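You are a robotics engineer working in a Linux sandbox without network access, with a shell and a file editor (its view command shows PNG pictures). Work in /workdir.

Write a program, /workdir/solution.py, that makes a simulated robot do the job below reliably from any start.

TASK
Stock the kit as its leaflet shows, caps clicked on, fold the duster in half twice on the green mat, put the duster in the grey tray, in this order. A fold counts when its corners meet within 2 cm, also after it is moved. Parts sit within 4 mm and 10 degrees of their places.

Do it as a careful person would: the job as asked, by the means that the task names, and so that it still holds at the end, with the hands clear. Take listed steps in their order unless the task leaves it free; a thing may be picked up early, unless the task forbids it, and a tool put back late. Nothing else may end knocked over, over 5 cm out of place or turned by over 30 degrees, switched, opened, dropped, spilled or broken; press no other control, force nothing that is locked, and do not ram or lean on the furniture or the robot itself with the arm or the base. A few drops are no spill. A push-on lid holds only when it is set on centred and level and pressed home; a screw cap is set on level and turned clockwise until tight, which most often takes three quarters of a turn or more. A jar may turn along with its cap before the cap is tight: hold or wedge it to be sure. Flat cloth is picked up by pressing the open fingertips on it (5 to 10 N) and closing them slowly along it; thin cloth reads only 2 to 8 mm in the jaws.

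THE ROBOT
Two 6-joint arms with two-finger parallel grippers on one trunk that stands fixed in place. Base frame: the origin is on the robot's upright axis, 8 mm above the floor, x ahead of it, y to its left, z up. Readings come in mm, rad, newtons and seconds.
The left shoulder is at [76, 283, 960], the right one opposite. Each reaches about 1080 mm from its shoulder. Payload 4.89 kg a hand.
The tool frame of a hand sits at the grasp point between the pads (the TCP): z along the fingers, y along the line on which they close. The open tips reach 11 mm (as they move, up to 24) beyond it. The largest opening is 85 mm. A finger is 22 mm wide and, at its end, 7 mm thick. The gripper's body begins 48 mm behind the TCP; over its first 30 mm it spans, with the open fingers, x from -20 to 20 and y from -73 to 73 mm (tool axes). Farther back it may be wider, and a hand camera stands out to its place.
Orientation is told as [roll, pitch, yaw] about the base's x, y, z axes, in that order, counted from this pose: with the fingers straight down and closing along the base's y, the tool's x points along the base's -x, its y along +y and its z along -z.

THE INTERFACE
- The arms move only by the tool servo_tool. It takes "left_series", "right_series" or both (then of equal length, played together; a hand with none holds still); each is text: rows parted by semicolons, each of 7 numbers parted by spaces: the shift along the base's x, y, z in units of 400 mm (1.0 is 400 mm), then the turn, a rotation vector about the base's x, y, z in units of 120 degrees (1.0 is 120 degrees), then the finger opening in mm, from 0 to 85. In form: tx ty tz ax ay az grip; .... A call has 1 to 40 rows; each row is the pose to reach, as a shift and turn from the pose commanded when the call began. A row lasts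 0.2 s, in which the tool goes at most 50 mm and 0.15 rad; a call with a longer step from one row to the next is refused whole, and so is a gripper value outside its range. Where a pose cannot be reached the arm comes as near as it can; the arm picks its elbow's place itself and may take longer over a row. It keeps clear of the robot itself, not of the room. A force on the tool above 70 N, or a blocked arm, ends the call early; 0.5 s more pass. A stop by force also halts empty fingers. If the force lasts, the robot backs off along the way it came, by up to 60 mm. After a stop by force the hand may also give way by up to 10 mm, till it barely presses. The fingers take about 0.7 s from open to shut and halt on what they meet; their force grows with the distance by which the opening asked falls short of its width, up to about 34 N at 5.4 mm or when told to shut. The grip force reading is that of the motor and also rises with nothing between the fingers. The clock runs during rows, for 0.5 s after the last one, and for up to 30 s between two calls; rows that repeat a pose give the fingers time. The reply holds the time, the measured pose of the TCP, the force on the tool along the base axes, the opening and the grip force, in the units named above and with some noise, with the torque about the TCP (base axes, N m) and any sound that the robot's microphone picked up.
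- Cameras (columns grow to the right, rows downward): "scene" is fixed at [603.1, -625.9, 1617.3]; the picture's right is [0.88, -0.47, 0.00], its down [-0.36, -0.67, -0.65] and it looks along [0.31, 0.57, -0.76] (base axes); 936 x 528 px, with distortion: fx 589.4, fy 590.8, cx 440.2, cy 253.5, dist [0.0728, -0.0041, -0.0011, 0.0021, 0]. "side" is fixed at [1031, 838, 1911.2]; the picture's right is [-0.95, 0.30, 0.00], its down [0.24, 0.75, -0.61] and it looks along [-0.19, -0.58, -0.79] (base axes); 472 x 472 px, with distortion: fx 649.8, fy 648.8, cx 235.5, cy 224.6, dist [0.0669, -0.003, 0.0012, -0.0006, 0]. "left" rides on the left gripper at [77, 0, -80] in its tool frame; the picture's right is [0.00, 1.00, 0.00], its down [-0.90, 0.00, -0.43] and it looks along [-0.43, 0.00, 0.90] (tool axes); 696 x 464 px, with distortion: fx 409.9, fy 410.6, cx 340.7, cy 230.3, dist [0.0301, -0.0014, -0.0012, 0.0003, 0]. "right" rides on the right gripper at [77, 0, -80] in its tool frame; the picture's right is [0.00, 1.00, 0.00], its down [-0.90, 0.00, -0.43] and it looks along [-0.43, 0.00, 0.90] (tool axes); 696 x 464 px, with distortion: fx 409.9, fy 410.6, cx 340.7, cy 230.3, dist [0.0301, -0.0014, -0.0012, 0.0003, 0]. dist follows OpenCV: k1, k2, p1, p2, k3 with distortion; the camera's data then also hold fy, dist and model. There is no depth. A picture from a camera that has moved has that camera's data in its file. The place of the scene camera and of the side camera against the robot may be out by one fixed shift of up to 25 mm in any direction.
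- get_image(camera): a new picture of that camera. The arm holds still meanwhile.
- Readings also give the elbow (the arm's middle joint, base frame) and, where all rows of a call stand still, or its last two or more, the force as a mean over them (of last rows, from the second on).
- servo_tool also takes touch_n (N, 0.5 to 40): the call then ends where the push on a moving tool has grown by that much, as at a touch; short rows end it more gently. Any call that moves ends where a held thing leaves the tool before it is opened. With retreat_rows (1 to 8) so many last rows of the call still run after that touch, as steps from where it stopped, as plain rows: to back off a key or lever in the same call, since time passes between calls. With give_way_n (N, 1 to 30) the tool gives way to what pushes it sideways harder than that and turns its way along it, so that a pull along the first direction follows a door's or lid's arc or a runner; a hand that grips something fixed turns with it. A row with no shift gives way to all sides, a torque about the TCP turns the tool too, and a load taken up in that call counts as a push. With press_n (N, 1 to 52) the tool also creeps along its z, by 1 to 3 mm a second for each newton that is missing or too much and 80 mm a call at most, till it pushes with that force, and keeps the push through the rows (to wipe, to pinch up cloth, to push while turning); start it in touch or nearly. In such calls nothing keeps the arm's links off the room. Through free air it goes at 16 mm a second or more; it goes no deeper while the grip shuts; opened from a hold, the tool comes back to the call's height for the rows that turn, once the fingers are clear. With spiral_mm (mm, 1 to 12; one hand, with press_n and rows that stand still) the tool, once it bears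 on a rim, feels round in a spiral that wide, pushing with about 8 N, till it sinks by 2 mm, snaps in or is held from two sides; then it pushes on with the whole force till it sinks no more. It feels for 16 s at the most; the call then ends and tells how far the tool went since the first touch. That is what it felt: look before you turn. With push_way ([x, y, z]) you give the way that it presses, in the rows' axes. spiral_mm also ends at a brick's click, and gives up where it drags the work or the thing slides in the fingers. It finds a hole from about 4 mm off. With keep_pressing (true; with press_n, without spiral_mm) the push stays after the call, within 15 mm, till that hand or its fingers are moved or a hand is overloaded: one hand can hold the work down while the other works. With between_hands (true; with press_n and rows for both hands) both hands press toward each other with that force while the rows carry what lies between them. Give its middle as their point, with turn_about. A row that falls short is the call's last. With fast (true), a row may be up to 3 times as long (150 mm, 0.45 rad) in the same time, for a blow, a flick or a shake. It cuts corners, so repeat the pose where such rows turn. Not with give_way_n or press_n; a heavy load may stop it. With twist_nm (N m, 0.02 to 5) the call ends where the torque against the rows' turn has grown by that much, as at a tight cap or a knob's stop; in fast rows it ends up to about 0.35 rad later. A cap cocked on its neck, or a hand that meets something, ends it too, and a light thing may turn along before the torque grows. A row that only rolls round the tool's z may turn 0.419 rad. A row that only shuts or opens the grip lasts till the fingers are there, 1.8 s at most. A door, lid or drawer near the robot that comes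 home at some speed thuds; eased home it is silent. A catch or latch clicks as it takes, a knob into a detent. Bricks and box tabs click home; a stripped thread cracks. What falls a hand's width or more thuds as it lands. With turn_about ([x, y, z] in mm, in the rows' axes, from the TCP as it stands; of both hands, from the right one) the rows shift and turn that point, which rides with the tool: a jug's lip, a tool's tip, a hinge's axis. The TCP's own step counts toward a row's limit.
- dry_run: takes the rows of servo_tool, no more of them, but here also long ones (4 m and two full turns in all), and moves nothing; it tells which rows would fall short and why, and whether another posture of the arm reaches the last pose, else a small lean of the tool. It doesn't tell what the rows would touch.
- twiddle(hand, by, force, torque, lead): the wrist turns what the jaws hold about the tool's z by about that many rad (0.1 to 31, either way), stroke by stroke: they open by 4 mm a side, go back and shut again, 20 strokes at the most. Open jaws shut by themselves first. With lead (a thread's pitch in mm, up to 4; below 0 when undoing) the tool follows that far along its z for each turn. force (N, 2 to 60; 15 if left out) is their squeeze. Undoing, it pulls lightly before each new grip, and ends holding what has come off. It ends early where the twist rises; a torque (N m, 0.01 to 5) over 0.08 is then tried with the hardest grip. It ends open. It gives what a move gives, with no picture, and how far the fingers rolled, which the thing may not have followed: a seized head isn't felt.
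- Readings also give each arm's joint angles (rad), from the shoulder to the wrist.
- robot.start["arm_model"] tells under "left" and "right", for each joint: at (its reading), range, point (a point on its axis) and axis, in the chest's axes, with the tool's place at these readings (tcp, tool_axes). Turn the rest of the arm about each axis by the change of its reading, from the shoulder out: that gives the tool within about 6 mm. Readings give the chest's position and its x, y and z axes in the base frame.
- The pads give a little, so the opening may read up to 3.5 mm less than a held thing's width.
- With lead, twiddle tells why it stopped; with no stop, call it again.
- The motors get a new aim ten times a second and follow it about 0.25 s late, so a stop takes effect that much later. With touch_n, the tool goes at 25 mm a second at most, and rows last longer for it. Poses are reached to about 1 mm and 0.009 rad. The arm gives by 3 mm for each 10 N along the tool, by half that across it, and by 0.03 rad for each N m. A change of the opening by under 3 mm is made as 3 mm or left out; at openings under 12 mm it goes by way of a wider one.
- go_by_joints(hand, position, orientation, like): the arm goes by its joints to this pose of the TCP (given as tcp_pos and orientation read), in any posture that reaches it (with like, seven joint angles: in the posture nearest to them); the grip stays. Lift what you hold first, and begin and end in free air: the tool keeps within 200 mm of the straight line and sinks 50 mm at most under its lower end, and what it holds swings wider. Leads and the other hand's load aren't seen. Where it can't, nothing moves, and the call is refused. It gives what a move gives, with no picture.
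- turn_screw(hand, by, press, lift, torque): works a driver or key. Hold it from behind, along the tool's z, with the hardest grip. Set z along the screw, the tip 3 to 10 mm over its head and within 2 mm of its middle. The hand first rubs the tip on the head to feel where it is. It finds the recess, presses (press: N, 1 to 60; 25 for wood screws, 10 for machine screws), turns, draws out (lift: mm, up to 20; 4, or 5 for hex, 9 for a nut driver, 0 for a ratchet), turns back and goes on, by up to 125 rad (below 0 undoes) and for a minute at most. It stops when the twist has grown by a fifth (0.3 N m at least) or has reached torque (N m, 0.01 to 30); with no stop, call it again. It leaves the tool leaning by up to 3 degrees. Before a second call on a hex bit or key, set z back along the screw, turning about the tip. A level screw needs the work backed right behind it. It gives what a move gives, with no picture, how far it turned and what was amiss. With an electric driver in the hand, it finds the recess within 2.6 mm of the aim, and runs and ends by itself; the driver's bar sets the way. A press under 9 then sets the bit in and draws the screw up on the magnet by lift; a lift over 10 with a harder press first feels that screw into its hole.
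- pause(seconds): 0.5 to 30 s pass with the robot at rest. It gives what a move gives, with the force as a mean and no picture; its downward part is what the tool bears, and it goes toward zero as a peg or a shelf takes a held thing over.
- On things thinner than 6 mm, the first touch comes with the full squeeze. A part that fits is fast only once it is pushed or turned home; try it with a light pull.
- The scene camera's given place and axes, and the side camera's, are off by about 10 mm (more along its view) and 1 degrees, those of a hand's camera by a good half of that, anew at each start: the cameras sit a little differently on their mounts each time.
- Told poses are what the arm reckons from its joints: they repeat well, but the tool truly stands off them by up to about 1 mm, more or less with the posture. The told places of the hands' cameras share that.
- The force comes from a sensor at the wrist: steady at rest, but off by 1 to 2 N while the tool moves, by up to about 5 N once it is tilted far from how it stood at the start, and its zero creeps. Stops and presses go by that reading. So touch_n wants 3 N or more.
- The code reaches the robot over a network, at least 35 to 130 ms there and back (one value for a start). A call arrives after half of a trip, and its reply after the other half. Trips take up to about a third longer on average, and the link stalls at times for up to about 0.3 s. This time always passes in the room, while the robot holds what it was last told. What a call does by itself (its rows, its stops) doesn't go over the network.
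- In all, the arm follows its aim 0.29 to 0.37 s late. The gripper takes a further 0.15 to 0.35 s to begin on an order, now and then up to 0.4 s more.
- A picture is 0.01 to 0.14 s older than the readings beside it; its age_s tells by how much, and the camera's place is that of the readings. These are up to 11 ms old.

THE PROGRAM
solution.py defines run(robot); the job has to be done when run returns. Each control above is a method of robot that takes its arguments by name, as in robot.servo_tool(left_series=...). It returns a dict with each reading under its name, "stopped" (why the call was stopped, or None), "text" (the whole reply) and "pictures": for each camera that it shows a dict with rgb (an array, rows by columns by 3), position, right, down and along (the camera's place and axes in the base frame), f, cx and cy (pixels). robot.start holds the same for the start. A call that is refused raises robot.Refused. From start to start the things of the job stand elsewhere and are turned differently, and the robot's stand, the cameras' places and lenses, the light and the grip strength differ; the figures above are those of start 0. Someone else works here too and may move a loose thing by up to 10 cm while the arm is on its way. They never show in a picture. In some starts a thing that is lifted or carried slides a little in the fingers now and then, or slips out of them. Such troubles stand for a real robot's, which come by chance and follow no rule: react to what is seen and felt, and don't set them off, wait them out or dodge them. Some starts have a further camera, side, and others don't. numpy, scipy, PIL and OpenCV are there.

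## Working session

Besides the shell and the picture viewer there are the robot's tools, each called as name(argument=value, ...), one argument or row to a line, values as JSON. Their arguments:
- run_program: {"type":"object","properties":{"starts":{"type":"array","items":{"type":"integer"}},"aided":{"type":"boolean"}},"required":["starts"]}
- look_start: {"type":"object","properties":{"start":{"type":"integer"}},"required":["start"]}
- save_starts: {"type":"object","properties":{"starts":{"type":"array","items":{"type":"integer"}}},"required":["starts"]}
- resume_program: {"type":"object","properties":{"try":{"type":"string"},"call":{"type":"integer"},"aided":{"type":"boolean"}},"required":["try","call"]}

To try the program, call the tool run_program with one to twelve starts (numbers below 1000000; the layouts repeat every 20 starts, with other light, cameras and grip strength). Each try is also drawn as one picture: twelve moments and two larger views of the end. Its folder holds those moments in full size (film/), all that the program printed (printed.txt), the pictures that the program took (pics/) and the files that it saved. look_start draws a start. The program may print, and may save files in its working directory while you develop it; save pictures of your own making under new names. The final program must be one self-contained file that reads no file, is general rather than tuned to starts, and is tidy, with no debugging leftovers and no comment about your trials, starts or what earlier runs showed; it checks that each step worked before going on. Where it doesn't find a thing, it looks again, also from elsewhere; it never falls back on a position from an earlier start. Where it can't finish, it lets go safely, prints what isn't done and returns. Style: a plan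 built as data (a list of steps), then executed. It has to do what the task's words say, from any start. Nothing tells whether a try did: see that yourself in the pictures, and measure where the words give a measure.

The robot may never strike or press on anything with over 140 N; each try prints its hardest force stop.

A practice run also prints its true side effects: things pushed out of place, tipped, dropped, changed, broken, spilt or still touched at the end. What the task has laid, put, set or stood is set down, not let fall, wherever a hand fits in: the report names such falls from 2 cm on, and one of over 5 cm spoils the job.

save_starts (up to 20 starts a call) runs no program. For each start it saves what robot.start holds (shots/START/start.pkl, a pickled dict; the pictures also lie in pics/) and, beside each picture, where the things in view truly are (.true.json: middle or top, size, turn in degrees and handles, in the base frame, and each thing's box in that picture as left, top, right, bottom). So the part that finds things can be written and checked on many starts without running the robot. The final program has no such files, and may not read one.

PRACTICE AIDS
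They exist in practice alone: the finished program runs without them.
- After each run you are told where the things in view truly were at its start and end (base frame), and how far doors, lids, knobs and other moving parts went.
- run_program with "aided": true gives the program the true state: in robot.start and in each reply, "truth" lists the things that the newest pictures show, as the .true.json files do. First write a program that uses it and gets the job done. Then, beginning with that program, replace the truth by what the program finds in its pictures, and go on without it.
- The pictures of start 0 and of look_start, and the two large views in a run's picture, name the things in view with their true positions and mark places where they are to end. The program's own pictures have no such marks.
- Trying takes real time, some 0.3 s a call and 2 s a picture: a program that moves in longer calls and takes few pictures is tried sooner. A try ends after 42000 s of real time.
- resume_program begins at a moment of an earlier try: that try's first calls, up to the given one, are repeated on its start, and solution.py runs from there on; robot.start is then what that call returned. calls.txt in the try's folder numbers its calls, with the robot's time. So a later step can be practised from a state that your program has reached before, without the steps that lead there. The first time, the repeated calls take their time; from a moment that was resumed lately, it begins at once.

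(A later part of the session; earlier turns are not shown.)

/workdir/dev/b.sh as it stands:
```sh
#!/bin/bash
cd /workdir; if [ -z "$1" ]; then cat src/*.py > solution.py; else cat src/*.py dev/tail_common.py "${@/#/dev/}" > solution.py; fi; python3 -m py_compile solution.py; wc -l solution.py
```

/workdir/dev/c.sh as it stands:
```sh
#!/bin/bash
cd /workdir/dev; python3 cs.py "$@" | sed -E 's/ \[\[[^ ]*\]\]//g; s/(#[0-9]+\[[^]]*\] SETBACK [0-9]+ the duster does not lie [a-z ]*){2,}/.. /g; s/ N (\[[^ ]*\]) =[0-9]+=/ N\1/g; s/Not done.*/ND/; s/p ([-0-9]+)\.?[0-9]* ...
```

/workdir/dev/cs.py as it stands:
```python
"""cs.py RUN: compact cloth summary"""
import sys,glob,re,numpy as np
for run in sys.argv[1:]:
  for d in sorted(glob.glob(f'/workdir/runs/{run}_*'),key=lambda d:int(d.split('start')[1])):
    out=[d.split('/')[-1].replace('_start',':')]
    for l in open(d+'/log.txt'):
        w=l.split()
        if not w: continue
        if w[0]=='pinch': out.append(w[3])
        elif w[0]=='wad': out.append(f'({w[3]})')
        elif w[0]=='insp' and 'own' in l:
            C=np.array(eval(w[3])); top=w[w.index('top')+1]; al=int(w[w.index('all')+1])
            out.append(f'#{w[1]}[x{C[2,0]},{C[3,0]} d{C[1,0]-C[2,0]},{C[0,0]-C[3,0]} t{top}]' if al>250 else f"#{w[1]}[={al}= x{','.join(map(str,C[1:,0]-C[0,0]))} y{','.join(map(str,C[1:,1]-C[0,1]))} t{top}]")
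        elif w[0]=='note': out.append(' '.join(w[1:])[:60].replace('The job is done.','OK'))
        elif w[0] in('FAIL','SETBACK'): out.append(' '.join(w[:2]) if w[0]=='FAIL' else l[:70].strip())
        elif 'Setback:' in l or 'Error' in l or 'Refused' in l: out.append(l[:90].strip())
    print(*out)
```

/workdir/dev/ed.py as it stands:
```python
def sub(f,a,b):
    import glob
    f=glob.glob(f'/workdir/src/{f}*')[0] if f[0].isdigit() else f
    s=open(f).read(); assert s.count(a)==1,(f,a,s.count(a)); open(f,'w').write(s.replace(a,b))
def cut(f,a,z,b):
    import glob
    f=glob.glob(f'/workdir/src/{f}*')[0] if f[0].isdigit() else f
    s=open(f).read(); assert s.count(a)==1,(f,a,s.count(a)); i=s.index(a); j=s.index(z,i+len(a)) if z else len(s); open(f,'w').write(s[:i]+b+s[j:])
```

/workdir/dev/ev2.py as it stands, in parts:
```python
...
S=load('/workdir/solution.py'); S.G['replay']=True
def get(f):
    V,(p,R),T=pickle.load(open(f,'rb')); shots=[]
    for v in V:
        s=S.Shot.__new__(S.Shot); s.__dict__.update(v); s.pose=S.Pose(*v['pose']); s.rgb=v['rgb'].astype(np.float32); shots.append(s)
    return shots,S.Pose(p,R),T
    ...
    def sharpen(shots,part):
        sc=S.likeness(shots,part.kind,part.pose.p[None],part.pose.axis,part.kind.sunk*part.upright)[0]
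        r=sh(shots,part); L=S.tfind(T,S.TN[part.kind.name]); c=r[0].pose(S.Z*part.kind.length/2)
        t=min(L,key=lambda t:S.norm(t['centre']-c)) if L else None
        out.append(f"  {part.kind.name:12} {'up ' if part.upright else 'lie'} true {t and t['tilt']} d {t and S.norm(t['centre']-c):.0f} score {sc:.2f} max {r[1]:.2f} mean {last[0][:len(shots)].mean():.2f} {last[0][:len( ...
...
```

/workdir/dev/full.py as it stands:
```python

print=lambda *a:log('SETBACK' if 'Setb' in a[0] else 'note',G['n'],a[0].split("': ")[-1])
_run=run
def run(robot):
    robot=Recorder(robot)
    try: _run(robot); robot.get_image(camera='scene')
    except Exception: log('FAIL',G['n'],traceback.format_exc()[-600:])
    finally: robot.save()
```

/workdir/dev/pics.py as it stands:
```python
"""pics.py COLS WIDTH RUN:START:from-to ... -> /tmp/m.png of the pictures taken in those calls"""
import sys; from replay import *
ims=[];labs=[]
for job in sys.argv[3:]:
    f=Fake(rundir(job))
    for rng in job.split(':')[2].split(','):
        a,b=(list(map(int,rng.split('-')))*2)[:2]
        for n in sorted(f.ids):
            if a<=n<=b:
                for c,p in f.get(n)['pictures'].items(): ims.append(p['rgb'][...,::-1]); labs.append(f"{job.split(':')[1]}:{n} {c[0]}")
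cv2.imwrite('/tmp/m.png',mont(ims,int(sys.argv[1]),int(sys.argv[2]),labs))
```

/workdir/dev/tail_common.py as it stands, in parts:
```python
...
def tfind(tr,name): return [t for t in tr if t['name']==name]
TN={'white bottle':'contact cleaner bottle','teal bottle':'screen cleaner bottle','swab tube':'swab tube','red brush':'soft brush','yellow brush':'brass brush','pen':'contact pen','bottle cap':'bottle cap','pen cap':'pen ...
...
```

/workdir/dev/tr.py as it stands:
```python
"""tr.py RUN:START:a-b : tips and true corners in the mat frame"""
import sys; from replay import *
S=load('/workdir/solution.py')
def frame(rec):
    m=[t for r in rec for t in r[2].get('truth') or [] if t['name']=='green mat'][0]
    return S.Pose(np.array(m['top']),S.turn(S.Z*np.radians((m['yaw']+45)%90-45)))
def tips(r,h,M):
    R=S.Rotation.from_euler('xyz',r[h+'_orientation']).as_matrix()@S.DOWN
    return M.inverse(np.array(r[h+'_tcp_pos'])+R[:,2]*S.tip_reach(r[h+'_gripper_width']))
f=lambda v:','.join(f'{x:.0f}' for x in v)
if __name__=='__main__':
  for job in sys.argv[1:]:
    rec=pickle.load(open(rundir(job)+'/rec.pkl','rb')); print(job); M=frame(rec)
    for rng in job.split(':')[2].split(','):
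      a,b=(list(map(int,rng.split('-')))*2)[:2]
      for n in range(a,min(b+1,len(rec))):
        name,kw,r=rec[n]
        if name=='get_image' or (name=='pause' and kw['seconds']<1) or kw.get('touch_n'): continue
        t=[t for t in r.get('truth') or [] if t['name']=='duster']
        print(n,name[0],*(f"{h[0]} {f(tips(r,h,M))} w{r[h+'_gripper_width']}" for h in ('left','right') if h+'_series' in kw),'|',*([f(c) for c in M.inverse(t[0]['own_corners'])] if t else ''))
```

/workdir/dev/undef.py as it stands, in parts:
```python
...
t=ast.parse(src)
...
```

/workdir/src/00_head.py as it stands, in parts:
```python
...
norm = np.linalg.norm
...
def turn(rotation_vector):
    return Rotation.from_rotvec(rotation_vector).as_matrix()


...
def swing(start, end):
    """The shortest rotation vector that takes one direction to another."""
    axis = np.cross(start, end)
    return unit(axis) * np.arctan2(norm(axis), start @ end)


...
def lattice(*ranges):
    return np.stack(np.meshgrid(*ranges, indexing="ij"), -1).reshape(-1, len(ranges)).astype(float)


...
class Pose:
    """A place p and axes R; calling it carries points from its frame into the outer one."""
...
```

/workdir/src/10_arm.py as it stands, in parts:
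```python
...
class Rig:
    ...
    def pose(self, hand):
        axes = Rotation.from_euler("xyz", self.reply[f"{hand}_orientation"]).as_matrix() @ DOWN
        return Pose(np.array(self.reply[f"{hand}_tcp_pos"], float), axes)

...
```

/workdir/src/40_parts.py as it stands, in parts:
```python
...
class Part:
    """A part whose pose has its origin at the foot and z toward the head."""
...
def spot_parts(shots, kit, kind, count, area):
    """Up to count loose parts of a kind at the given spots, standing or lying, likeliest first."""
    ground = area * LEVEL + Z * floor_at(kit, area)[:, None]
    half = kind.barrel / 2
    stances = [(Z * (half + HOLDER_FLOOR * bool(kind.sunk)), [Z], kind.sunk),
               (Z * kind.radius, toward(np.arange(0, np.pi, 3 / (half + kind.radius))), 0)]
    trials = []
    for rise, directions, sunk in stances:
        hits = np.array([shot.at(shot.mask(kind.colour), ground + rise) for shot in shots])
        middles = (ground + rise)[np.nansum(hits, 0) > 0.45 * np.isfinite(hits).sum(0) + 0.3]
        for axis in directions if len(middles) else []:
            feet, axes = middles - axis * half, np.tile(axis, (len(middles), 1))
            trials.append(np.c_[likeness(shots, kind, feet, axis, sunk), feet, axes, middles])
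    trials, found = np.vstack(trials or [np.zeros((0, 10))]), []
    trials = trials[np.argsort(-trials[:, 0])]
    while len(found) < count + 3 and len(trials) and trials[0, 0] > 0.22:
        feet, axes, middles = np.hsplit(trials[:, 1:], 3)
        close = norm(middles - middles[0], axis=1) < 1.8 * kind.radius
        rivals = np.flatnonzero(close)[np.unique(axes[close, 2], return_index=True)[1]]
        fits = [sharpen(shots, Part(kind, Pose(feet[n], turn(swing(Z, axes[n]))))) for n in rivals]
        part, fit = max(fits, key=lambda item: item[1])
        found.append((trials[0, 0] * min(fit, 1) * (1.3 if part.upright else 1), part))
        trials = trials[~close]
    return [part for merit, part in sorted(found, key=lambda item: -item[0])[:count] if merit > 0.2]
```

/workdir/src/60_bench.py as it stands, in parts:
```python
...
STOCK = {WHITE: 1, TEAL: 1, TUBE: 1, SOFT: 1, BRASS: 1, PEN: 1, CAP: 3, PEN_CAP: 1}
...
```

```bash
cd /workdir/dev; python3 - <<'E'
from ed import *
cut('40','        feet, axes, middles = np.hsplit',None,'''        scores, (feet, axes, middles) = trials[:, 0], np.hsplit(trials[:, 1:], 3)
        close = norm(middles - middles[0], axis=1) < 1.8 * kind.radius
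        best_of_each_stance = np.flatnonzero(close)[np.unique(axes[close, 2], return_index=True)[1]]
        rivals = [(scores[n], *sharpen(shots, Part(kind, Pose(feet[n], turn(swing(Z, axes[n]))))))
                  for n in best_of_each_stance]
        score, part, fit = max(rivals, key=lambda rival: rival[0] * rival[2])
        found.append((score * min(fit, 1) * (1.3 if part.upright else 1), part))
        trials = trials[~close]
    found.sort(key=lambda item: -item[0])
    return [part for merit, part in found[:count] if merit > 0.25]


''')
E
./b.sh c_common.py full.py; cat > ev3.py <<'E'
from ev2 import *
def job(f):
    shots,kit,T=get(f); out=[os.path.basename(f)]
    area=kit(S.lattice(np.arange(-220,400,2),np.arange(-150,470,2),[0]))
    for kind,n in S.STOCK.items():
        for part in S.spot_parts(shots,kit,kind,n,area):
            L=S.tfind(T,S.TN[part.kind.name]); c=part.pose(S.Z*part.kind.length/2); t=min(L,key=lambda t:S.norm(t['centre']-c))
            out.append(f"{S.norm(t['centre']-c):.0f}"+('' if part.upright==(t['tilt']<20) else 'WRONG'))
    return ' '.join(out)
with Pool(2) as p: print('\n'.join(p.map(job,sorted(glob.glob(f'/tmp/sv/{sys.argv[1]}*.pkl')))))
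E
python3 ev3.py 0; python3 undef.py x | grep -v "unused local"
```

```text
1754 solution.py
044:102.pkl 1 1 2 1 1 1 1 1 1 1
044:107.pkl 0 1 0 1 1 0 0 1 0 1
044:113.pkl 1 1 1 1 2 1 1 1 1 1
044:119.pkl 2 1 1 1 1 1 1 1 1 0
059:115.pkl 0 1 1 0 0 1 1 1 1 1
059:15.pkl 2 2 2 2 3 2 2 2 2 3
059:200.pkl 2 2 2 2 2 2 1 2 1 2
059:201.pkl 1 1 1 1 2 1 1 1 1 1
059:202.pkl 1 1 2 0 0 1 1 1 1 1
059:203.pkl 1 1 1 1 1 1 1 1 1 1
064:1008.pkl 2 2 1 2 3 3 2 2 2 2
064:1011.pkl 1 1 1 1 1 1 1 1 1 1
064:1016.pkl 1 0 1 2 1 1 1 1 0 2
064:1018.pkl 1 1 1 2 2 2 1 1 1 1
undefined []
unused ['_', '__matmul__', '__init__', '__call__', 'run', '__add__']
```

run_program(
  starts=[1016,1020,1021,1022,1023,1030,1033,1035,1039,1046,1048,1056],
  aided=true,
)

```text
start 1016: the program ran to its end; ended at 666 s after 388 calls; force stops 0; side effects: none; picture: runs/065_start1016/film.png
truly, at the start (base frame, mm): contact cleaner bottle middle [683.0, 311.0, 771.0], turned -150.0 degrees; screen cleaner bottle middle [835.0, 400.0, 771.0], turned 3.0 degrees; swab tube middle [979.0, 285.0, 771.0], turned 10.0 degrees; soft brush middle [781.0, 259.0, 789.0], turned -94.0 degrees; brass brush middle [840.0, 255.0, 789.0], turned -94.0 degrees; contact pen middle [900.0, 251.0, 786.0], turned -94.0 degrees; bottle cap middle [718.0, 427.0, 740.0], turned -1.0 degrees; bottle cap middle [713.0, 383.0, 740.0], turned 153.0 degrees; bottle cap middle [619.0, 307.0, 740.0], turned -80.0 degrees; pen cap middle [809.0, 332.0, 740.0], turned -10.0 degrees; duster middle [706.0, -277.0, 733.0], its own corners [[535.0, -119.0, 733.0], [540.0, -446.0, 732.0], [875.0, -428.0, 732.0], [868.0, -127.0, 732.0]], 97% lying open; green mat top [707.0, -277.0, 731.0], turned -99.0 degrees; grey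 tray top [700.0, 89.0, 735.0], turned -99.0 degrees; small microphone middle [677.0, 513.0, 746.0], turned -102.0 degrees; brush holder middle [840.0, 255.0, 745.0], turned -94.0 degrees; small microphone middle [788.0, 496.0, 746.0], turned -97.0 degrees
truly, at the end (base frame, mm): contact cleaner bottle middle [863.0, 158.0, 779.0], turned -162.0 degrees; screen cleaner bottle middle [855.0, 112.0, 779.0], turned -82.0 degrees; swab tube middle [849.0, 71.0, 779.0], turned -86.0 degrees; soft brush middle [843.0, 37.0, 791.0], turned -179.0 degrees; brass brush middle [838.0, 5.0, 791.0], turned 176.0 degrees; contact pen middle [832.0, -30.0, 788.0], turned -23.0 degrees; bottle cap middle [855.0, 112.0, 816.0], turned -80.0 degrees; bottle cap middle [863.0, 158.0, 816.0], turned 53.0 degrees; bottle cap middle [849.0, 71.0, 816.0], turned -155.0 degrees; pen cap middle [832.0, -30.0, 829.0], turned -127.0 degrees; duster middle [695.0, 83.0, 742.0], its own corners [[643.0, 6.0, 736.0], [620.0, 2.0, 739.0], [619.0, -1.0, 737.0], [622.0, 1.0, 736.0]], 25% lying open; green mat top [707.0, -277.0, 731.0], turned -99.0 degrees; grey tray top [700.0, 89.0, 735.0], turned -99.0 degrees; spare battery pack middle [681.0, 634.0, 774.0], turned -99.0 degrees; small microphone middle [677.0, 513.0, 746.0], turned -102.0 degrees; spare battery pack middle [733.0, 626.0, 774.0], turned -99.0 degrees

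start 1020: the program ran to its end; ended at 677 s after 403 calls; force stops 0; side effects: none; picture: runs/065_start1020/film.png
truly, at the start (base frame, mm): contact cleaner bottle middle [766.0, 436.0, 780.0], turned -110.0 degrees; screen cleaner bottle middle [599.0, 446.0, 780.0], turned 166.0 degrees; swab tube middle [533.0, 359.0, 780.0], turned -170.0 degrees; soft brush middle [786.0, 356.0, 798.0], turned -92.0 degrees; brass brush middle [846.0, 354.0, 798.0], turned -92.0 degrees; contact pen middle [906.0, 352.0, 795.0], turned -92.0 degrees; bottle cap middle [528.0, 241.0, 749.0], turned 13.0 degrees; bottle cap middle [571.0, 516.0, 749.0], turned 161.0 degrees; bottle cap middle [637.0, 372.0, 749.0], turned 155.0 degrees; pen cap middle [583.0, 360.0, 749.0], turned -120.0 degrees; duster middle [753.0, -199.0, 743.0], its own corners [[556.0, -75.0, 742.0], [620.0, -396.0, 742.0], [946.0, -318.0, 742.0], [885.0, -23.0, 742.0]], 97% lying open; green mat top [753.0, -199.0, 741.0], turned -89.0 degrees; grey tray top [680.0, 159.0, 744.0], turned -89.0 degrees; small microphone middle [693.0, 575.0, 755.0], turned -87.0 degrees; small microphone middle [582.0, 572.0, 755.0], turned -92.0 degrees; tall battery pack middle [720.0, 695.0, 802.0], turned -89.0 degrees
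truly, at the end (base frame, mm): contact cleaner bottle middle [829.0, 257.0, 788.0], turned -87.0 degrees; screen cleaner bottle middle [829.0, 211.0, 788.0], turned 75.0 degrees; swab tube middle [831.0, 169.0, 788.0], turned 100.0 degrees; soft brush middle [831.0, 134.0, 800.0], turned -170.0 degrees; brass brush middle [832.0, 102.0, 800.0], turned -158.0 degrees; contact pen middle [832.0, 67.0, 797.0], turned -174.0 degrees; bottle cap middle [829.0, 211.0, 826.0], turned -45.0 degrees; bottle cap middle [831.0, 169.0, 826.0], turned 49.0 degrees; bottle cap middle [829.0, 257.0, 826.0], turned 101.0 degrees; pen cap middle [832.0, 67.0, 839.0], turned -75.0 degrees; duster middle [673.0, 151.0, 748.0], its own corners [[604.0, 65.0, 745.0], [602.0, 61.0, 750.0], [607.0, 61.0, 748.0], [609.0, 61.0, 747.0]], 26% lying open; green mat top [753.0, -199.0, 741.0], turned -89.0 degrees; grey tray top [680.0, 159.0, 744.0], turned -89.0 degrees; spare battery pack middle [564.0, 692.0, 783.0], turned -89.0 degrees; small microphone middle [582.0, 572.0, 755.0], turned -92.0 degrees; spare battery pack middle [616.0, 693.0, 783.0], turned -89.0 degrees

start 1021: the program ran to its end; ended at 684 s after 403 calls; force stops 0; side effects: none; picture: runs/065_start1021/film.png
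truly, at the start (base frame, mm): contact cleaner bottle middle [485.0, 470.0, 770.0], turned 19.0 degrees; screen cleaner bottle middle [426.0, 365.0, 770.0], turned 105.0 degrees; swab tube middle [719.0, 436.0, 770.0], turned 166.0 degrees; soft brush middle [657.0, 338.0, 788.0], turned -74.0 degrees; brass brush middle [715.0, 355.0, 788.0], turned -74.0 degrees; contact pen middle [773.0, 372.0, 785.0], turned -74.0 degrees; bottle cap middle [758.0, 480.0, 739.0], turned -77.0 degrees; bottle cap middle [663.0, 447.0, 739.0], turned 92.0 degrees; bottle cap middle [477.0, 319.0, 739.0], turned 87.0 degrees; pen cap middle [581.0, 407.0, 739.0], turned 158.0 degrees; duster middle [745.0, -162.0, 732.0], its own corners [[536.0, -59.0, 732.0], [633.0, -371.0, 731.0], [950.0, -260.0, 731.0], [858.0, 28.0, 731.0]], 96% lying open; green mat top [731.0, -179.0, 730.0], turned -83.0 degrees; grey tray top [621.0, 170.0, 734.0], turned -83.0 degrees; small microphone middle [590.0, 585.0, 745.0], turned -81.0 degrees; small microphone middle [701.0, 599.0, 745.0], turned -79.0 degrees; brush holder middle [715.0, 355.0, 744.0], turned -74.0 degrees
truly, at the end (base frame, mm): contact cleaner bottle middle [757.0, 282.0, 778.0], turned -6.0 degrees; screen cleaner bottle middle [763.0, 237.0, 778.0], turned 27.0 degrees; swab tube middle [769.0, 194.0, 778.0], turned 124.0 degrees; soft brush middle [773.0, 161.0, 790.0], turned -146.0 degrees; brass brush middle [778.0, 129.0, 790.0], turned -134.0 degrees; contact pen middle [781.0, 94.0, 787.0], turned -149.0 degrees; bottle cap middle [757.0, 282.0, 815.0], turned -134.0 degrees; bottle cap middle [763.0, 237.0, 815.0], turned 32.0 degrees; bottle cap middle [769.0, 194.0, 815.0], turned 20.0 degrees; pen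 cap middle [781.0, 94.0, 828.0], turned -76.0 degrees; duster middle [617.0, 160.0, 737.0], its own corners [[563.0, 63.0, 735.0], [560.0, 60.0, 739.0], [567.0, 59.0, 738.0], [570.0, 61.0, 736.0]], 26% lying open; green mat top [731.0, -179.0, 730.0], turned -83.0 degrees; grey tray top [621.0, 170.0, 734.0], turned -83.0 degrees; small microphone middle [479.0, 570.0, 745.0], turned -86.0 degrees; spare battery pack middle [448.0, 687.0, 773.0], turned -83.0 degrees; spare battery pack middle [500.0, 694.0, 773.0], turned -83.0 degrees

start 1022: the program ran to its end; ended at 727 s after 445 calls; force stops 0; side effects: none; picture: runs/065_start1022/film.png
truly, at the start (base frame, mm): contact cleaner bottle middle [813.0, 485.0, 779.0], turned -166.0 degrees; screen cleaner bottle middle [927.0, 416.0, 779.0], turned 39.0 degrees; swab tube middle [887.0, 474.0, 779.0], turned 114.0 degrees; soft brush middle [786.0, 331.0, 797.0], turned -92.0 degrees; brass brush middle [846.0, 329.0, 797.0], turned -92.0 degrees; contact pen middle [906.0, 327.0, 794.0], turned -92.0 degrees; bottle cap middle [672.0, 409.0, 748.0], turned -81.0 degrees; bottle cap middle [752.0, 422.0, 748.0], turned -167.0 degrees; bottle cap middle [617.0, 511.0, 748.0], turned 50.0 degrees; pen cap middle [598.0, 316.0, 748.0], turned -172.0 degrees; duster middle [728.0, -177.0, 741.0], its own corners [[548.0, -30.0, 741.0], [573.0, -356.0, 740.0], [906.0, -318.0, 740.0], [881.0, -18.0, 740.0]], 96% lying open; green mat top [728.0, -202.0, 739.0], turned -94.0 degrees; grey tray top [687.0, 162.0, 743.0], turned -94.0 degrees; small microphone middle [624.0, 582.0, 753.0], turned -97.0 degrees; spare battery pack middle [616.0, 702.0, 782.0], turned -94.0 degrees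; small microphone middle [736.0, 574.0, 753.0], turned -92.0 degrees
truly, at the end (base frame, mm): contact cleaner bottle middle [842.0, 246.0, 787.0], turned 164.0 degrees; screen cleaner bottle middle [839.0, 201.0, 787.0], turned -39.0 degrees; swab tube middle [837.0, 158.0, 787.0], turned 15.0 degrees; soft brush middle [835.0, 123.0, 799.0], turned -177.0 degrees; brass brush middle [832.0, 91.0, 799.0], turned -159.0 degrees; contact pen middle [830.0, 56.0, 796.0], turned -172.0 degrees; bottle cap middle [842.0, 246.0, 824.0], turned -141.0 degrees; bottle cap middle [839.0, 201.0, 824.0], turned 121.0 degrees; bottle cap middle [837.0, 158.0, 824.0], turned -46.0 degrees; pen cap middle [830.0, 56.0, 837.0], turned -93.0 degrees; duster middle [679.0, 152.0, 746.0], its own corners [[604.0, 74.0, 744.0], [599.0, 69.0, 748.0], [605.0, 68.0, 746.0], [609.0, 69.0, 745.0]], 26% lying open; green mat top [728.0, -202.0, 739.0], turned -94.0 degrees; grey tray top [687.0, 162.0, 743.0], turned -94.0 degrees; small microphone middle [624.0, 582.0, 753.0], turned -97.0 degrees; spare battery pack middle [616.0, 702.0, 782.0], turned -94.0 degrees; spare battery pack middle [668.0, 699.0, 782.0], turned -94.0 degrees

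start 1023: the program ran to its end; ended at 682 s after 379 calls; force stops 0; side effects: none; picture: runs/065_start1023/film.png
truly, at the start (base frame, mm): contact cleaner bottle middle [672.0, 282.0, 773.0], turned -55.0 degrees; screen cleaner bottle middle [850.0, 323.0, 773.0], turned 22.0 degrees; swab tube middle [835.0, 204.0, 773.0], turned -166.0 degrees; soft brush middle [767.0, 159.0, 791.0], turned -101.0 degrees; brass brush middle [826.0, 148.0, 791.0], turned -101.0 degrees; contact pen middle [885.0, 136.0, 788.0], turned -101.0 degrees; bottle cap middle [530.0, 245.0, 742.0], turned -75.0 degrees; bottle cap middle [705.0, 203.0, 742.0], turned -37.0 degrees; bottle cap middle [719.0, 327.0, 742.0], turned 9.0 degrees; pen cap middle [578.0, 196.0, 742.0], turned 5.0 degrees; duster middle [636.0, -323.0, 736.0], its own corners [[477.0, -153.0, 735.0], [457.0, -480.0, 735.0], [793.0, -487.0, 735.0], [808.0, -186.0, 735.0]], 96% lying open; green mat top [628.0, -344.0, 734.0], turned -102.0 degrees; grey tray top [636.0, 22.0, 737.0], turned -102.0 degrees; small microphone middle [632.0, 447.0, 748.0], turned -105.0 degrees; small microphone middle [741.0, 424.0, 748.0], turned -100.0 degrees; tall battery pack middle [793.0, 536.0, 795.0], turned -102.0 degrees
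truly, at the end (base frame, mm): contact cleaner bottle middle [802.0, 85.0, 781.0], turned -117.0 degrees; screen cleaner bottle middle [794.0, 39.0, 781.0], turned -62.0 degrees; swab tube middle [785.0, -2.0, 781.0], turned 31.0 degrees; soft brush middle [778.0, -36.0, 793.0], turned -173.0 degrees; brass brush middle [771.0, -68.0, 793.0], turned 175.0 degrees; contact pen middle [764.0, -103.0, 790.0], turned -19.0 degrees; bottle cap middle [785.0, -2.0, 818.0], turned -147.0 degrees; bottle cap middle [802.0, 85.0, 818.0], turned -76.0 degrees; bottle cap middle [794.0, 39.0, 818.0], turned -63.0 degrees; pen cap middle [764.0, -103.0, 832.0], turned -137.0 degrees; duster middle [620.0, 16.0, 741.0], its own corners [[529.0, -44.0, 738.0], [522.0, -43.0, 743.0], [527.0, -46.0, 741.0], [532.0, -47.0, 739.0]], 26% lying open; green mat top [628.0, -344.0, 734.0], turned -102.0 degrees; grey tray top [636.0, 22.0, 737.0], turned -102.0 degrees; spare battery pack middle [641.0, 567.0, 776.0], turned -102.0 degrees; spare battery pack middle [692.0, 557.0, 776.0], turned -102.0 degrees; small microphone middle [632.0, 447.0, 748.0], turned -105.0 degrees

start 1030: the program ran to its end; ended at 699 s after 411 calls; force stops 0; side effects: none; picture: runs/065_start1030/film.png
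truly, at the start (base frame, mm): contact cleaner bottle middle [713.0, 219.0, 768.0], turned 66.0 degrees; screen cleaner bottle middle [917.0, 216.0, 768.0], turned -80.0 degrees; swab tube middle [872.0, 149.0, 768.0], turned -129.0 degrees; soft brush middle [765.0, 110.0, 786.0], turned -106.0 degrees; brass brush middle [823.0, 93.0, 786.0], turned -106.0 degrees; contact pen middle [880.0, 76.0, 783.0], turned -106.0 degrees; bottle cap middle [650.0, 214.0, 737.0], turned 172.0 degrees; bottle cap middle [638.0, 115.0, 737.0], turned -44.0 degrees; bottle cap middle [586.0, 118.0, 737.0], turned -67.0 degrees; pen cap middle [565.0, -3.0, 737.0], turned 73.0 degrees; duster middle [700.0, -451.0, 730.0], its own corners [[545.0, -277.0, 730.0], [518.0, -603.0, 729.0], [853.0, -618.0, 729.0], [876.0, -317.0, 729.0]], 96% lying open; green mat top [695.0, -442.0, 728.0], turned -102.0 degrees; grey tray top [708.0, -77.0, 732.0], turned -102.0 degrees; small microphone middle [708.0, 348.0, 743.0], turned -105.0 degrees; small microphone middle [818.0, 324.0, 743.0], turned -100.0 degrees; spare battery pack middle [719.0, 468.0, 771.0], turned -102.0 degrees
truly, at the end (base frame, mm): contact cleaner bottle middle [874.0, -16.0, 776.0], turned 50.0 degrees; screen cleaner bottle middle [864.0, -61.0, 776.0], turned -165.0 degrees; swab tube middle [856.0, -102.0, 776.0], turned -141.0 degrees; soft brush middle [849.0, -136.0, 788.0], turned -172.0 degrees; brass brush middle [842.0, -168.0, 788.0], turned -94.0 degrees; contact pen middle [833.0, -202.0, 785.0], turned -87.0 degrees; bottle cap middle [874.0, -16.0, 813.0], turned 146.0 degrees; bottle cap middle [856.0, -102.0, 813.0], turned -111.0 degrees; bottle cap middle [864.0, -61.0, 813.0],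 turned -120.0 degrees; pen cap middle [833.0, -202.0, 826.0], turned -137.0 degrees; duster middle [699.0, -84.0, 735.0], its own corners [[616.0, -153.0, 733.0], [609.0, -156.0, 736.0], [614.0, -157.0, 735.0], [618.0, -157.0, 734.0]], 26% lying open; green mat top [695.0, -442.0, 728.0], turned -102.0 degrees; grey tray top [708.0, -77.0, 732.0], turned -102.0 degrees; spare battery pack middle [719.0, 468.0, 771.0], turned -102.0 degrees; spare battery pack middle [769.0, 457.0, 771.0], turned -102.0 degrees

start 1033: the program ran to its end; ended at 671 s after 379 calls; force stops 0; side effects: none; picture: runs/065_start1033/film.png
truly, at the start (base frame, mm): contact cleaner bottle middle [743.0, 351.0, 772.0], turned 115.0 degrees; screen cleaner bottle middle [592.0, 304.0, 772.0], turned -23.0 degrees; swab tube middle [883.0, 256.0, 772.0], turned -154.0 degrees; soft brush middle [730.0, 189.0, 790.0], turned -97.0 degrees; brass brush middle [790.0, 182.0, 790.0], turned -97.0 degrees; contact pen middle [849.0, 174.0, 787.0], turned -97.0 degrees; bottle cap middle [699.0, 265.0, 741.0], turned 20.0 degrees; bottle cap middle [566.0, 374.0, 741.0], turned 105.0 degrees; bottle cap middle [575.0, 222.0, 741.0], turned -23.0 degrees; pen cap middle [801.0, 246.0, 741.0], turned -173.0 degrees; duster middle [630.0, -329.0, 734.0], its own corners [[462.0, -168.0, 734.0], [461.0, -495.0, 733.0], [796.0, -483.0, 733.0], [795.0, -182.0, 733.0]], 97% lying open; green mat top [631.0, -329.0, 732.0], turned -100.0 degrees; grey tray top [631.0, 37.0, 736.0], turned -100.0 degrees; small microphone middle [617.0, 462.0, 747.0], turned -103.0 degrees; small microphone middle [727.0, 442.0, 747.0], turned -98.0 degrees; spare battery pack middle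 [623.0, 582.0, 775.0], turned -100.0 degrees
truly, at the end (base frame, mm): contact cleaner bottle middle [795.0, 104.0, 780.0], turned 79.0 degrees; screen cleaner bottle middle [787.0, 58.0, 780.0], turned -107.0 degrees; swab tube middle [780.0, 17.0, 780.0], turned 104.0 degrees; soft brush middle [774.0, -17.0, 792.0], turned -175.0 degrees; brass brush middle [768.0, -48.0, 792.0], turned -163.0 degrees; contact pen middle [762.0, -85.0, 789.0], turned 161.0 degrees; bottle cap middle [795.0, 104.0, 817.0], turned -17.0 degrees; bottle cap middle [780.0, 17.0, 817.0], turned 16.0 degrees; bottle cap middle [787.0, 58.0, 817.0], turned -84.0 degrees; pen cap middle [762.0, -85.0, 830.0], turned -132.0 degrees; duster middle [616.0, 28.0, 740.0], its own corners [[528.0, -38.0, 737.0], [524.0, -39.0, 741.0], [530.0, -43.0, 740.0], [534.0, -41.0, 738.0]], 26% lying open; green mat top [631.0, -329.0, 732.0], turned -100.0 degrees; grey tray top [631.0, 37.0, 736.0], turned -100.0 degrees; spare battery pack middle [623.0, 582.0, 775.0], turned -100.0 degrees; spare battery pack middle [674.0, 573.0, 775.0], turned -100.0 degrees; small microphone middle [617.0, 462.0, 747.0], turned -103.0 degrees

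start 1035: the program ran to its end; ended at 685 s after 412 calls; force stops 0; side effects: none; picture: runs/065_start1035/film.png
truly, at the start (base frame, mm): contact cleaner bottle middle [490.0, 381.0, 774.0], turned -4.0 degrees; screen cleaner bottle middle [425.0, 295.0, 774.0], turned -52.0 degrees; swab tube middle [569.0, 342.0, 774.0], turned 67.0 degrees; soft brush middle [637.0, 391.0, 792.0], turned -89.0 degrees; brass brush middle [697.0, 393.0, 792.0], turned -89.0 degrees; contact pen middle [757.0, 394.0, 789.0], turned -89.0 degrees; bottle cap middle [474.0, 474.0, 743.0], turned 113.0 degrees; bottle cap middle [541.0, 520.0, 743.0], turned 151.0 degrees; bottle cap middle [615.0, 524.0, 743.0], turned -122.0 degrees; pen cap middle [829.0, 468.0, 743.0], turned -83.0 degrees; duster middle [737.0, -159.0, 737.0], its own corners [[529.0, -56.0, 736.0], [625.0, -369.0, 736.0], [942.0, -257.0, 736.0], [850.0, 30.0, 736.0]], 96% lying open; green mat top [726.0, -176.0, 735.0], turned -82.0 degrees; grey tray top [610.0, 171.0, 738.0], turned -82.0 degrees; small microphone middle [462.0, 569.0, 749.0], turned -85.0 degrees; small microphone middle [573.0, 585.0, 749.0], turned -80.0 degrees; brush holder middle [697.0, 393.0, 748.0], turned -89.0 degrees
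truly, at the end (base frame, mm): contact cleaner bottle middle [745.0, 286.0, 782.0], turned -16.0 degrees; screen cleaner bottle middle [751.0, 240.0, 782.0], turned -112.0 degrees; swab tube middle [757.0, 199.0, 782.0], turned -17.0 degrees; soft brush middle [763.0, 164.0, 794.0], turned -167.0 degrees; brass brush middle [768.0, 132.0, 794.0], turned -158.0 degrees; contact pen middle [772.0, 97.0, 791.0], turned -156.0 degrees; bottle cap middle [757.0, 199.0, 819.0], turned 30.0 degrees; bottle cap middle [745.0, 286.0, 819.0], turned 93.0 degrees; bottle cap middle [751.0, 240.0, 819.0], turned 149.0 degrees; pen cap middle [772.0, 97.0, 833.0], turned -55.0 degrees; duster middle [603.0, 164.0, 742.0], its own corners [[547.0, 71.0, 739.0], [543.0, 65.0, 743.0], [548.0, 66.0, 742.0], [553.0, 68.0, 740.0]], 26% lying open; green mat top [726.0, -176.0, 735.0], turned -82.0 degrees; grey tray top [610.0, 171.0, 738.0], turned -82.0 degrees; small microphone middle [462.0, 569.0, 749.0], turned -85.0 degrees; spare battery pack middle [430.0, 686.0, 777.0], turned -82.0 degrees; spare battery pack middle [481.0, 693.0, 777.0], turned -82.0 degrees

start 1039: the program ran to its end; ended at 669 s after 392 calls; force stops 0; side effects: none; picture: runs/065_start1039/film.png
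truly, at the start (base frame, mm): contact cleaner bottle middle [438.0, 512.0, 779.0], turned 43.0 degrees; screen cleaner bottle middle [536.0, 595.0, 779.0], turned -32.0 degrees; swab tube middle [542.0, 537.0, 779.0], turned 141.0 degrees; soft brush middle [614.0, 462.0, 797.0], turned -91.0 degrees; brass brush middle [674.0, 461.0, 797.0], turned -91.0 degrees; contact pen middle [734.0, 460.0, 794.0], turned -91.0 degrees; bottle cap middle [779.0, 569.0, 748.0], turned -127.0 degrees; bottle cap middle [710.0, 597.0, 748.0], turned -176.0 degrees; bottle cap middle [461.0, 447.0, 748.0], turned 112.0 degrees; pen cap middle [446.0, 622.0, 748.0], turned 98.0 degrees; duster middle [670.0, -63.0, 742.0], its own corners [[466.0, 49.0, 741.0], [550.0, -268.0, 741.0], [871.0, -169.0, 741.0], [791.0, 122.0, 741.0]], 97% lying open; green mat top [670.0, -72.0, 740.0], turned -84.0 degrees; grey tray top [569.0, 279.0, 743.0], turned -84.0 degrees; small microphone middle [437.0, 683.0, 754.0], turned -87.0 degrees; small microphone middle [549.0, 695.0, 754.0], turned -82.0 degrees; spare battery pack middle [410.0, 801.0, 782.0], turned -84.0 degrees
truly, at the end (base frame, mm): contact cleaner bottle middle [708.0, 387.0, 787.0], turned 74.0 degrees; screen cleaner bottle middle [714.0, 342.0, 787.0], turned -146.0 degrees; swab tube middle [718.0, 300.0, 787.0], turned 32.0 degrees; soft brush middle [721.0, 266.0, 799.0], turned -174.0 degrees; brass brush middle [724.0, 235.0, 799.0], turned -169.0 degrees; contact pen middle [728.0, 199.0, 796.0], turned -173.0 degrees; bottle cap middle [714.0, 342.0, 824.0], turned 155.0 degrees; bottle cap middle [708.0, 387.0, 824.0], turned -146.0 degrees; bottle cap middle [718.0, 300.0, 824.0], turned 28.0 degrees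; pen cap middle [728.0, 199.0, 838.0], turned -150.0 degrees; duster middle [562.0, 270.0, 747.0], its own corners [[502.0, 177.0, 744.0], [500.0, 173.0, 749.0], [504.0, 174.0, 748.0], [506.0, 176.0, 746.0]], 26% lying open; green mat top [670.0, -72.0, 740.0], turned -84.0 degrees; grey tray top [569.0, 279.0, 743.0], turned -84.0 degrees; small microphone middle [437.0, 683.0, 754.0], turned -87.0 degrees; small microphone middle [549.0, 695.0, 754.0], turned -82.0 degrees; spare battery pack middle [410.0, 801.0, 782.0], turned -84.0 degrees

start 1046: the program ran to its end; ended at 668 s after 399 calls; force stops 0; side effects: none; picture: runs/065_start1046/film.png
truly, at the start (base frame, mm): contact cleaner bottle middle [486.0, 418.0, 777.0], turned -43.0 degrees; screen cleaner bottle middle [600.0, 381.0, 777.0], turned -76.0 degrees; swab tube middle [594.0, 468.0, 777.0], turned -179.0 degrees; soft brush middle [688.0, 391.0, 795.0], turned -73.0 degrees; brass brush middle [746.0, 409.0, 795.0], turned -73.0 degrees; contact pen middle [803.0, 426.0, 792.0], turned -73.0 degrees; bottle cap middle [674.0, 492.0, 746.0], turned 137.0 degrees; bottle cap middle [507.0, 471.0, 746.0], turned -166.0 degrees; bottle cap middle [501.0, 352.0, 746.0], turned -113.0 degrees; pen cap middle [771.0, 532.0, 746.0], turned -152.0 degrees; duster middle [679.0, -145.0, 740.0], its own corners [[480.0, -22.0, 739.0], [548.0, -343.0, 739.0], [873.0, -261.0, 739.0], [809.0, 33.0, 739.0]], 96% lying open; green mat top [676.0, -158.0, 738.0], turned -87.0 degrees; grey tray top [592.0, 198.0, 741.0], turned -87.0 degrees; small microphone middle [593.0, 614.0, 752.0], turned -85.0 degrees; small microphone middle [481.0, 608.0, 752.0], turned -90.0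 degrees; tall battery pack middle [615.0, 735.0, 799.0], turned -87.0 degrees
truly, at the end (base frame, mm): contact cleaner bottle middle [737.0, 300.0, 785.0], turned -61.0 degrees; screen cleaner bottle middle [740.0, 254.0, 785.0], turned -154.0 degrees; swab tube middle [742.0, 213.0, 785.0], turned 79.0 degrees; soft brush middle [744.0, 178.0, 797.0], turned -156.0 degrees; brass brush middle [745.0, 146.0, 797.0], turned -145.0 degrees; contact pen middle [747.0, 109.0, 794.0], turned -154.0 degrees; bottle cap middle [737.0, 300.0, 822.0], turned 82.0 degrees; bottle cap middle [740.0, 254.0, 822.0], turned 115.0 degrees; bottle cap middle [742.0, 213.0, 822.0], turned 109.0 degrees; pen cap middle [747.0, 109.0, 836.0], turned -57.0 degrees; duster middle [589.0, 189.0, 744.0], its own corners [[523.0, 98.0, 742.0], [523.0, 95.0, 747.0], [528.0, 97.0, 745.0], [529.0, 98.0, 744.0]], 26% lying open; green mat top [676.0, -158.0, 738.0], turned -87.0 degrees; grey tray top [592.0, 198.0, 741.0], turned -87.0 degrees; small microphone middle [481.0, 608.0, 752.0], turned -90.0 degrees; spare battery pack middle [459.0, 727.0, 780.0], turned -87.0 degrees; spare battery pack middle [511.0, 730.0, 780.0], turned -87.0 degrees

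start 1048: the program ran to its end; ended at 700 s after 404 calls; force stops 0; side effects: none; picture: runs/065_start1048/film.png
truly, at the start (base frame, mm): contact cleaner bottle middle [588.0, 429.0, 780.0], turned 37.0 degrees; screen cleaner bottle middle [489.0, 293.0, 780.0], turned -172.0 degrees; swab tube middle [487.0, 402.0, 780.0], turned -144.0 degrees; soft brush middle [670.0, 255.0, 798.0], turned -74.0 degrees; brass brush middle [727.0, 272.0, 798.0], turned -74.0 degrees; contact pen middle [785.0, 289.0, 795.0], turned -74.0 degrees; bottle cap middle [782.0, 366.0, 749.0], turned -128.0 degrees; bottle cap middle [608.0, 345.0, 749.0], turned 3.0 degrees; bottle cap middle [609.0, 251.0, 749.0], turned -161.0 degrees; pen cap middle [553.0, 362.0, 749.0], turned 36.0 degrees; duster middle [641.0, -256.0, 742.0], its own corners [[444.0, -130.0, 742.0], [507.0, -452.0, 741.0], [833.0, -375.0, 741.0], [774.0, -80.0, 741.0]], 97% lying open; green mat top [641.0, -282.0, 740.0], turned -89.0 degrees; grey tray top [568.0, 77.0, 744.0], turned -89.0 degrees; small microphone middle [581.0, 493.0, 754.0], turned -87.0 degrees; small microphone middle [469.0, 490.0, 754.0], turned -92.0 degrees; small microphone middle [693.0, 495.0, 754.0], turned -85.0 degrees
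truly, at the end (base frame, mm): contact cleaner bottle middle [716.0, 175.0, 788.0], turned 19.0 degrees; screen cleaner bottle middle [716.0, 128.0, 788.0], turned 116.0 degrees; swab tube middle [717.0, 86.0, 788.0], turned 119.0 degrees; soft brush middle [718.0, 53.0, 800.0], turned -142.0 degrees; brass brush middle [719.0, 20.0, 800.0], turned -134.0 degrees; contact pen middle [719.0, -16.0, 797.0], turned -149.0 degrees; bottle cap middle [716.0, 128.0, 825.0], turned 136.0 degrees; bottle cap middle [717.0, 86.0, 825.0], turned -69.0 degrees; bottle cap middle [716.0, 175.0, 825.0], turned -168.0 degrees; pen cap middle [719.0, -16.0, 838.0], turned -102.0 degrees; duster middle [561.0, 70.0, 747.0], its own corners [[496.0, -17.0, 745.0], [491.0, -21.0, 749.0], [496.0, -21.0, 748.0], [498.0, -18.0, 746.0]], 26% lying open; green mat top [641.0, -282.0, 740.0], turned -89.0 degrees; grey tray top [568.0, 77.0, 744.0], turned -89.0 degrees; spare battery pack middle [451.0, 609.0, 783.0], turned -89.0 degrees; spare battery pack middle [503.0, 611.0, 783.0], turned -89.0 degrees; spare battery pack middle [555.0, 612.0, 783.0], turned -89.0 degrees

start 1056: the program ran to its end; ended at 673 s after 413 calls; force stops 0; side effects: none; picture: runs/065_start1056/film.png
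truly, at the start (base frame, mm): contact cleaner bottle middle [682.0, 311.0, 780.0], turned -150.0 degrees; screen cleaner bottle middle [835.0, 400.0, 780.0], turned 3.0 degrees; swab tube middle [978.0, 285.0, 780.0], turned 10.0 degrees; soft brush middle [780.0, 259.0, 798.0], turned -94.0 degrees; brass brush middle [840.0, 255.0, 798.0], turned -94.0 degrees; contact pen middle [900.0, 251.0, 795.0], turned -94.0 degrees; bottle cap middle [718.0, 428.0, 749.0], turned -1.0 degrees; bottle cap middle [713.0, 383.0, 749.0], turned 153.0 degrees; bottle cap middle [619.0, 307.0, 749.0], turned -80.0 degrees; pen cap middle [809.0, 332.0, 749.0], turned -10.0 degrees; duster middle [706.0, -276.0, 743.0], its own corners [[535.0, -119.0, 742.0], [540.0, -446.0, 742.0], [875.0, -428.0, 742.0], [868.0, -126.0, 742.0]], 97% lying open; green mat top [707.0, -276.0, 741.0], turned -99.0 degrees; grey tray top [700.0, 89.0, 744.0], turned -99.0 degrees; small microphone middle [677.0, 514.0, 755.0], turned -102.0 degrees; cleaning kit middle [732.0, 84.0, 760.0], turned -99.0 degrees; brush holder middle [840.0, 255.0, 754.0], turned -94.0 degrees
truly, at the end (base frame, mm): contact cleaner bottle middle [863.0, 159.0, 788.0], turned -162.0 degrees; screen cleaner bottle middle [856.0, 113.0, 788.0], turned -82.0 degrees; swab tube middle [849.0, 72.0, 788.0], turned -86.0 degrees; soft brush middle [844.0, 37.0, 800.0], turned -178.0 degrees; brass brush middle [838.0, 6.0, 800.0], turned 176.0 degrees; contact pen middle [833.0, -29.0, 797.0], turned -28.0 degrees; bottle cap middle [856.0, 113.0, 826.0], turned -81.0 degrees; bottle cap middle [863.0, 159.0, 826.0], turned 46.0 degrees; bottle cap middle [849.0, 72.0, 826.0], turned -157.0 degrees; pen cap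 middle [833.0, -29.0, 839.0], turned -123.0 degrees; duster middle [694.0, 78.0, 748.0], its own corners [[610.0, 6.0, 745.0], [610.0, 0.0, 750.0], [614.0, 1.0, 748.0], [615.0, 2.0, 747.0]], 26% lying open; green mat top [707.0, -276.0, 741.0], turned -99.0 degrees; grey tray top [700.0, 89.0, 744.0], turned -99.0 degrees; spare battery pack middle [681.0, 634.0, 783.0], turned -99.0 degrees; small microphone middle [677.0, 514.0, 755.0], turned -102.0 degrees; spare battery pack middle [732.0, 626.0, 783.0], turned -99.0 degrees
```

```bash
cd /workdir/dev; ./c.sh 065
```

```text
065:1016 c2,1 c8,2 3.2 1.9 #314[x-194,-189 d-10,-7 t10] p-1 p21 1.9 5.1 #350[=28= x-21,-27,-25 y-11,-4,-1 t26] N[-6,7] c0,-2 4.3 c-12,2 4.3 #381[=25= x-22,-22,-20 y-8,-11,-9 t36] N[0,0] 387 OK
065:1020 c0,0 c5,2 2.9 3.1 #329[x-191,-193 d-7,-7 t10] p-1 p18 2.9 3.6 #365[=13= x-7,-1,3 y-10,-10,-8 t19] N[0,0] c0,0 4.8 c-6,2 4.3 #396[=8= x-2,3,5 y-4,-4,-4 t18] N[0,0] 402 OK
065:1021 c0,0 c6,4 2.4 1.9 #329[x-187,-192 d-10,-9 t13] p-1 p16 4.1 3.6 #365[=15= x-9,0,6 y-6,-9,-8 t18] N[-9,2] c-6,7 6.0 c-5,1 4.1 #396[=10= x-3,3,7 y-3,-5,-3 t19] N[0,0] 402 OK
065:1022 SETBACK 271 there is no way to grasp the pen cap c1,2 c7,2 2.7 2.7 #371[x-189,-191 d-7,-8 t11] p-1 p18 2.3 3.1 #407[=13= x-9,-4,3 y-10,-9,-8 t20] N[0,0] c-1,1 4.3 c-7,0 3.5 #438[=10= x-5,1,5 y-5,-6,-5 t20] N[0,0] 444 OK
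065:1023 c1,1 c9,4 2.9 2.9 #305[x-193,-195 d-6,-7 t10] p-1 p17 2.9 3.2 #341[=12= x-7,-1,5 y-10,-11,-8 t18] N[0,0] c2,0 4.3 c4,-6 5.5 #372[=11= x-7,-2,3 y0,-2,-2 t25] N[0,0] 378 OK
065:1030 #311[x145,96 d-327,-332 t23] c3,0 c6,3 2.9 2.9 #337[x-198,-197 d-6,-7 t12] p-1 p18 3.1 3.6 #373[=13= x-9,-5,2 y-9,-9,-7 t18] N[0,0] c1,1 5.7 c-7,0 4.7 #404[=9= x-7,-2,2 y-5,-5,-4 t18] N[0,0] 410 OK
065:1033 c1,1 c8,2 2.7 3.0 #305[x-189,-193 d-13,-7 t15] p-1 p16 2.7 4.6 #341[=11= x-4,3,7 y-9,-10,-6 t17] N[0,0] c1,1 4.6 c5,-8 4.2 #372[=11= x-4,3,6 y-2,-5,-2 t28] N[-6,4] 378 OK
065:1035 c1,1 c6,2 2.7 3.1 #338[x-195,-193 d-7,-8 t10] p-1 p20 2.7 3.6 #374[=13= x-8,-3,4 y-10,-7,-5 t20] N[0,0] c0,1 (6.1) 6.1 c-8,0 4.4 #405[=11= x-5,0,5 y-5,-5,-3 t18] N[0,0] 411 OK
065:1039 c1,1 c6,3 2.9 2.9 #318[x-197,-193 d-6,-8 t11] p-1 p18 2.4 3.5 #354[=12= x-5,-1,3 y-11,-9,-7 t18] N[0,0] c1,2 4.8 c-7,1 4.0 #385[=7= x-3,1,4 y-4,-3,-1 t18] N[0,0] 391 OK
065:1046 c2,1 c6,2 2.4 1.9 #325[x-190,-191 d-11,-10 t13] p-1 p16 1.9 5.5 #361[=14= x-9,-2,5 y-7,-8,-6 t16] N[0,0] c-5,6 (6.8) 6.8 c-5,3 4.0 #392[=7= x0,5,6 y-3,-1,0 t15] N[0,0] 398 OK
065:1048 c0,0 c8,3 3.3 2.6 #330[x-194,-192 d-7,-8 t10] p-1 p17 2.6 3.6 #366[=11= x-5,-4,2 y-10,-4,-3 t18] N[0,0] c3,0 5.9 c-5,0 5.0 #397[=8= x-5,0,2 y-4,-4,-1 t20] N[0,0] 403 OK
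065:1056 c2,1 c8,3 2.9 2.9 #339[x-196,-193 d-7,-7 t12] p-1 p21 2.9 3.6 #375[=11= x-7,-3,3 y-8,-9,-7 t19] N[0,0] c1,3 (6.8) 6.8 c-6,0 5.5 #406[=8= x1,5,6 y-6,-4,-3 t17] N[0,0] 412 OK
```

```bash
cd /workdir/dev; grep -B8 -A4 -m1 SETBACK ../runs/065_start1022/log.txt | cut -c1-150; python3 tr.py 065:1016:314-350; rm -f /tmp/m.png; python3 pics.py 3 600 065:1016:312-355
```

```text
  track 237 4 [0.   0.   0.57 0.58 0.95 0.99] [-0.59 -0.16 -0.67] 0.2  held [-0.5  0.9 -0.8] tilt 1/0
  lower 240 -0.3 [-0.1  1.1 -1. ] tilt 0/0
  track 245 4 [0.   0.   0.96 0.54 0.48 0.82] [-0.62  1.07 -0.67] -0.1 [-0.2  1.6 -0.7] tilt 0/0 
 take 254 pen price 0.9 lean 0.09 0.09 [-0.8  0.6 -0.8] tilt 1/0 17.9 29.5
  track 257 5 [0.   0.   0.   0.75 0.28 1.  ] [ 2.36  4.02 -0.67] -1.4  held [ 0.3  1.2 -0.3] tilt 1/1
  lower 263 -0.3 [ 0.1  1.3 -1. ] tilt 0/0
  track 268 5 [0.   0.   0.   0.88 0.34 0.71] [ 3.45  5.97 -0.67] -2.1 [-0.6  1.6 -0.7] tilt 0/0 
  bore 271 0.97 [ 1.6  0.  -0.5] tilt 90/91 yaw -172.0/8
SETBACK 271 there is no way to grasp the pen cap
  track 275 None [0.99 1.   0.95 0.63 0.63 0.63] [-0.76  0.67 -0.67] 0.1  
survey 293 1 
  bore 296 0.98 [ 1.7  0.1 -0.4] tilt 90/91 yaw -172.0/8
 take 302 pen cap price 16.2 lean 0.05 0.0 [ 0.8  0.1 -0.9] tilt 90/88 yaw 97.0/-172 17.6 29.5
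065:1016:314-350
315 s r -201,-308,318 w84.8 | -196,204,3 -205,-136,3 -196,-135,1 -189,198,1
316 s l -159,33,59 w36.5 | -196,204,3 -205,-136,3 -196,-135,1 -189,198,1
319 s l -155,34,21 w36.5 | -196,204,3 -205,-136,3 -196,-135,1 -189,198,1
321 s l -133,32,2 w36.5 | -195,195,4 -201,-129,3 -195,-134,1 -189,198,1
322 s l -133,33,25 w36.5 | -195,195,4 -201,-129,3 -195,-134,1 -189,198,1
323 s l -164,34,61 w36.5 | -195,195,4 -201,-129,3 -195,-134,1 -189,198,1
326 s l -201,35,16 w36.5 | -195,195,4 -201,-129,3 -195,-134,1 -189,198,1
328 s l -200,34,2 w1.9 | -203,187,4 -212,-115,3 -206,-121,1 -196,189,1
329 s l -196,35,36 w1.9 | -206,180,4 -217,-106,3 -212,-113,1 -199,183,1
332 s l -200,34,8 w1.9 | -205,181,4 -217,-106,3 -212,-113,1 -199,183,1
333 s r 8,28,71 w36.5 | -205,181,4 -217,-106,3 -212,-113,1 -199,183,1
336 s r -54,32,16 w36.5 | -205,181,4 -217,-106,3 -212,-113,1 -199,183,1
338 s r -53,32,2 w5.1 | -200,183,3 -210,-110,3 -210,-112,1 -199,183,1
339 s l -151,-60,169 w1.9 r -2,-62,166 w4.9 | -137,-43,15 -154,-80,20 -158,-80,22 -156,-50,19
340 p | -138,-38,16 -155,-76,20 -159,-75,22 -155,-44,20
341 s l -150,162,12 w1.9 r -1,162,12 w4.9 | -123,16,1 -143,5,2 -150,11,3 -147,14,1
342 s l -150,163,12 w1.9 r -0,162,12 w4.9 | -123,16,1 -143,5,2 -150,11,3 -147,14,1
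343 s l -200,169,165 w25.9 r 49,168,165 w25.7 | -125,20,1 -146,9,2 -152,16,3 -150,19,1
344 s l -374,778,305 w25.9 | -125,20,1 -146,9,2 -152,16,3 -150,19,1
345 s r -122,97,276 w85.3 | -125,20,1 -146,9,2 -152,16,3 -150,19,1
348 s r 18,97,277 w85.3 | -125,20,1 -146,9,2 -152,16,3 -150,19,1
```

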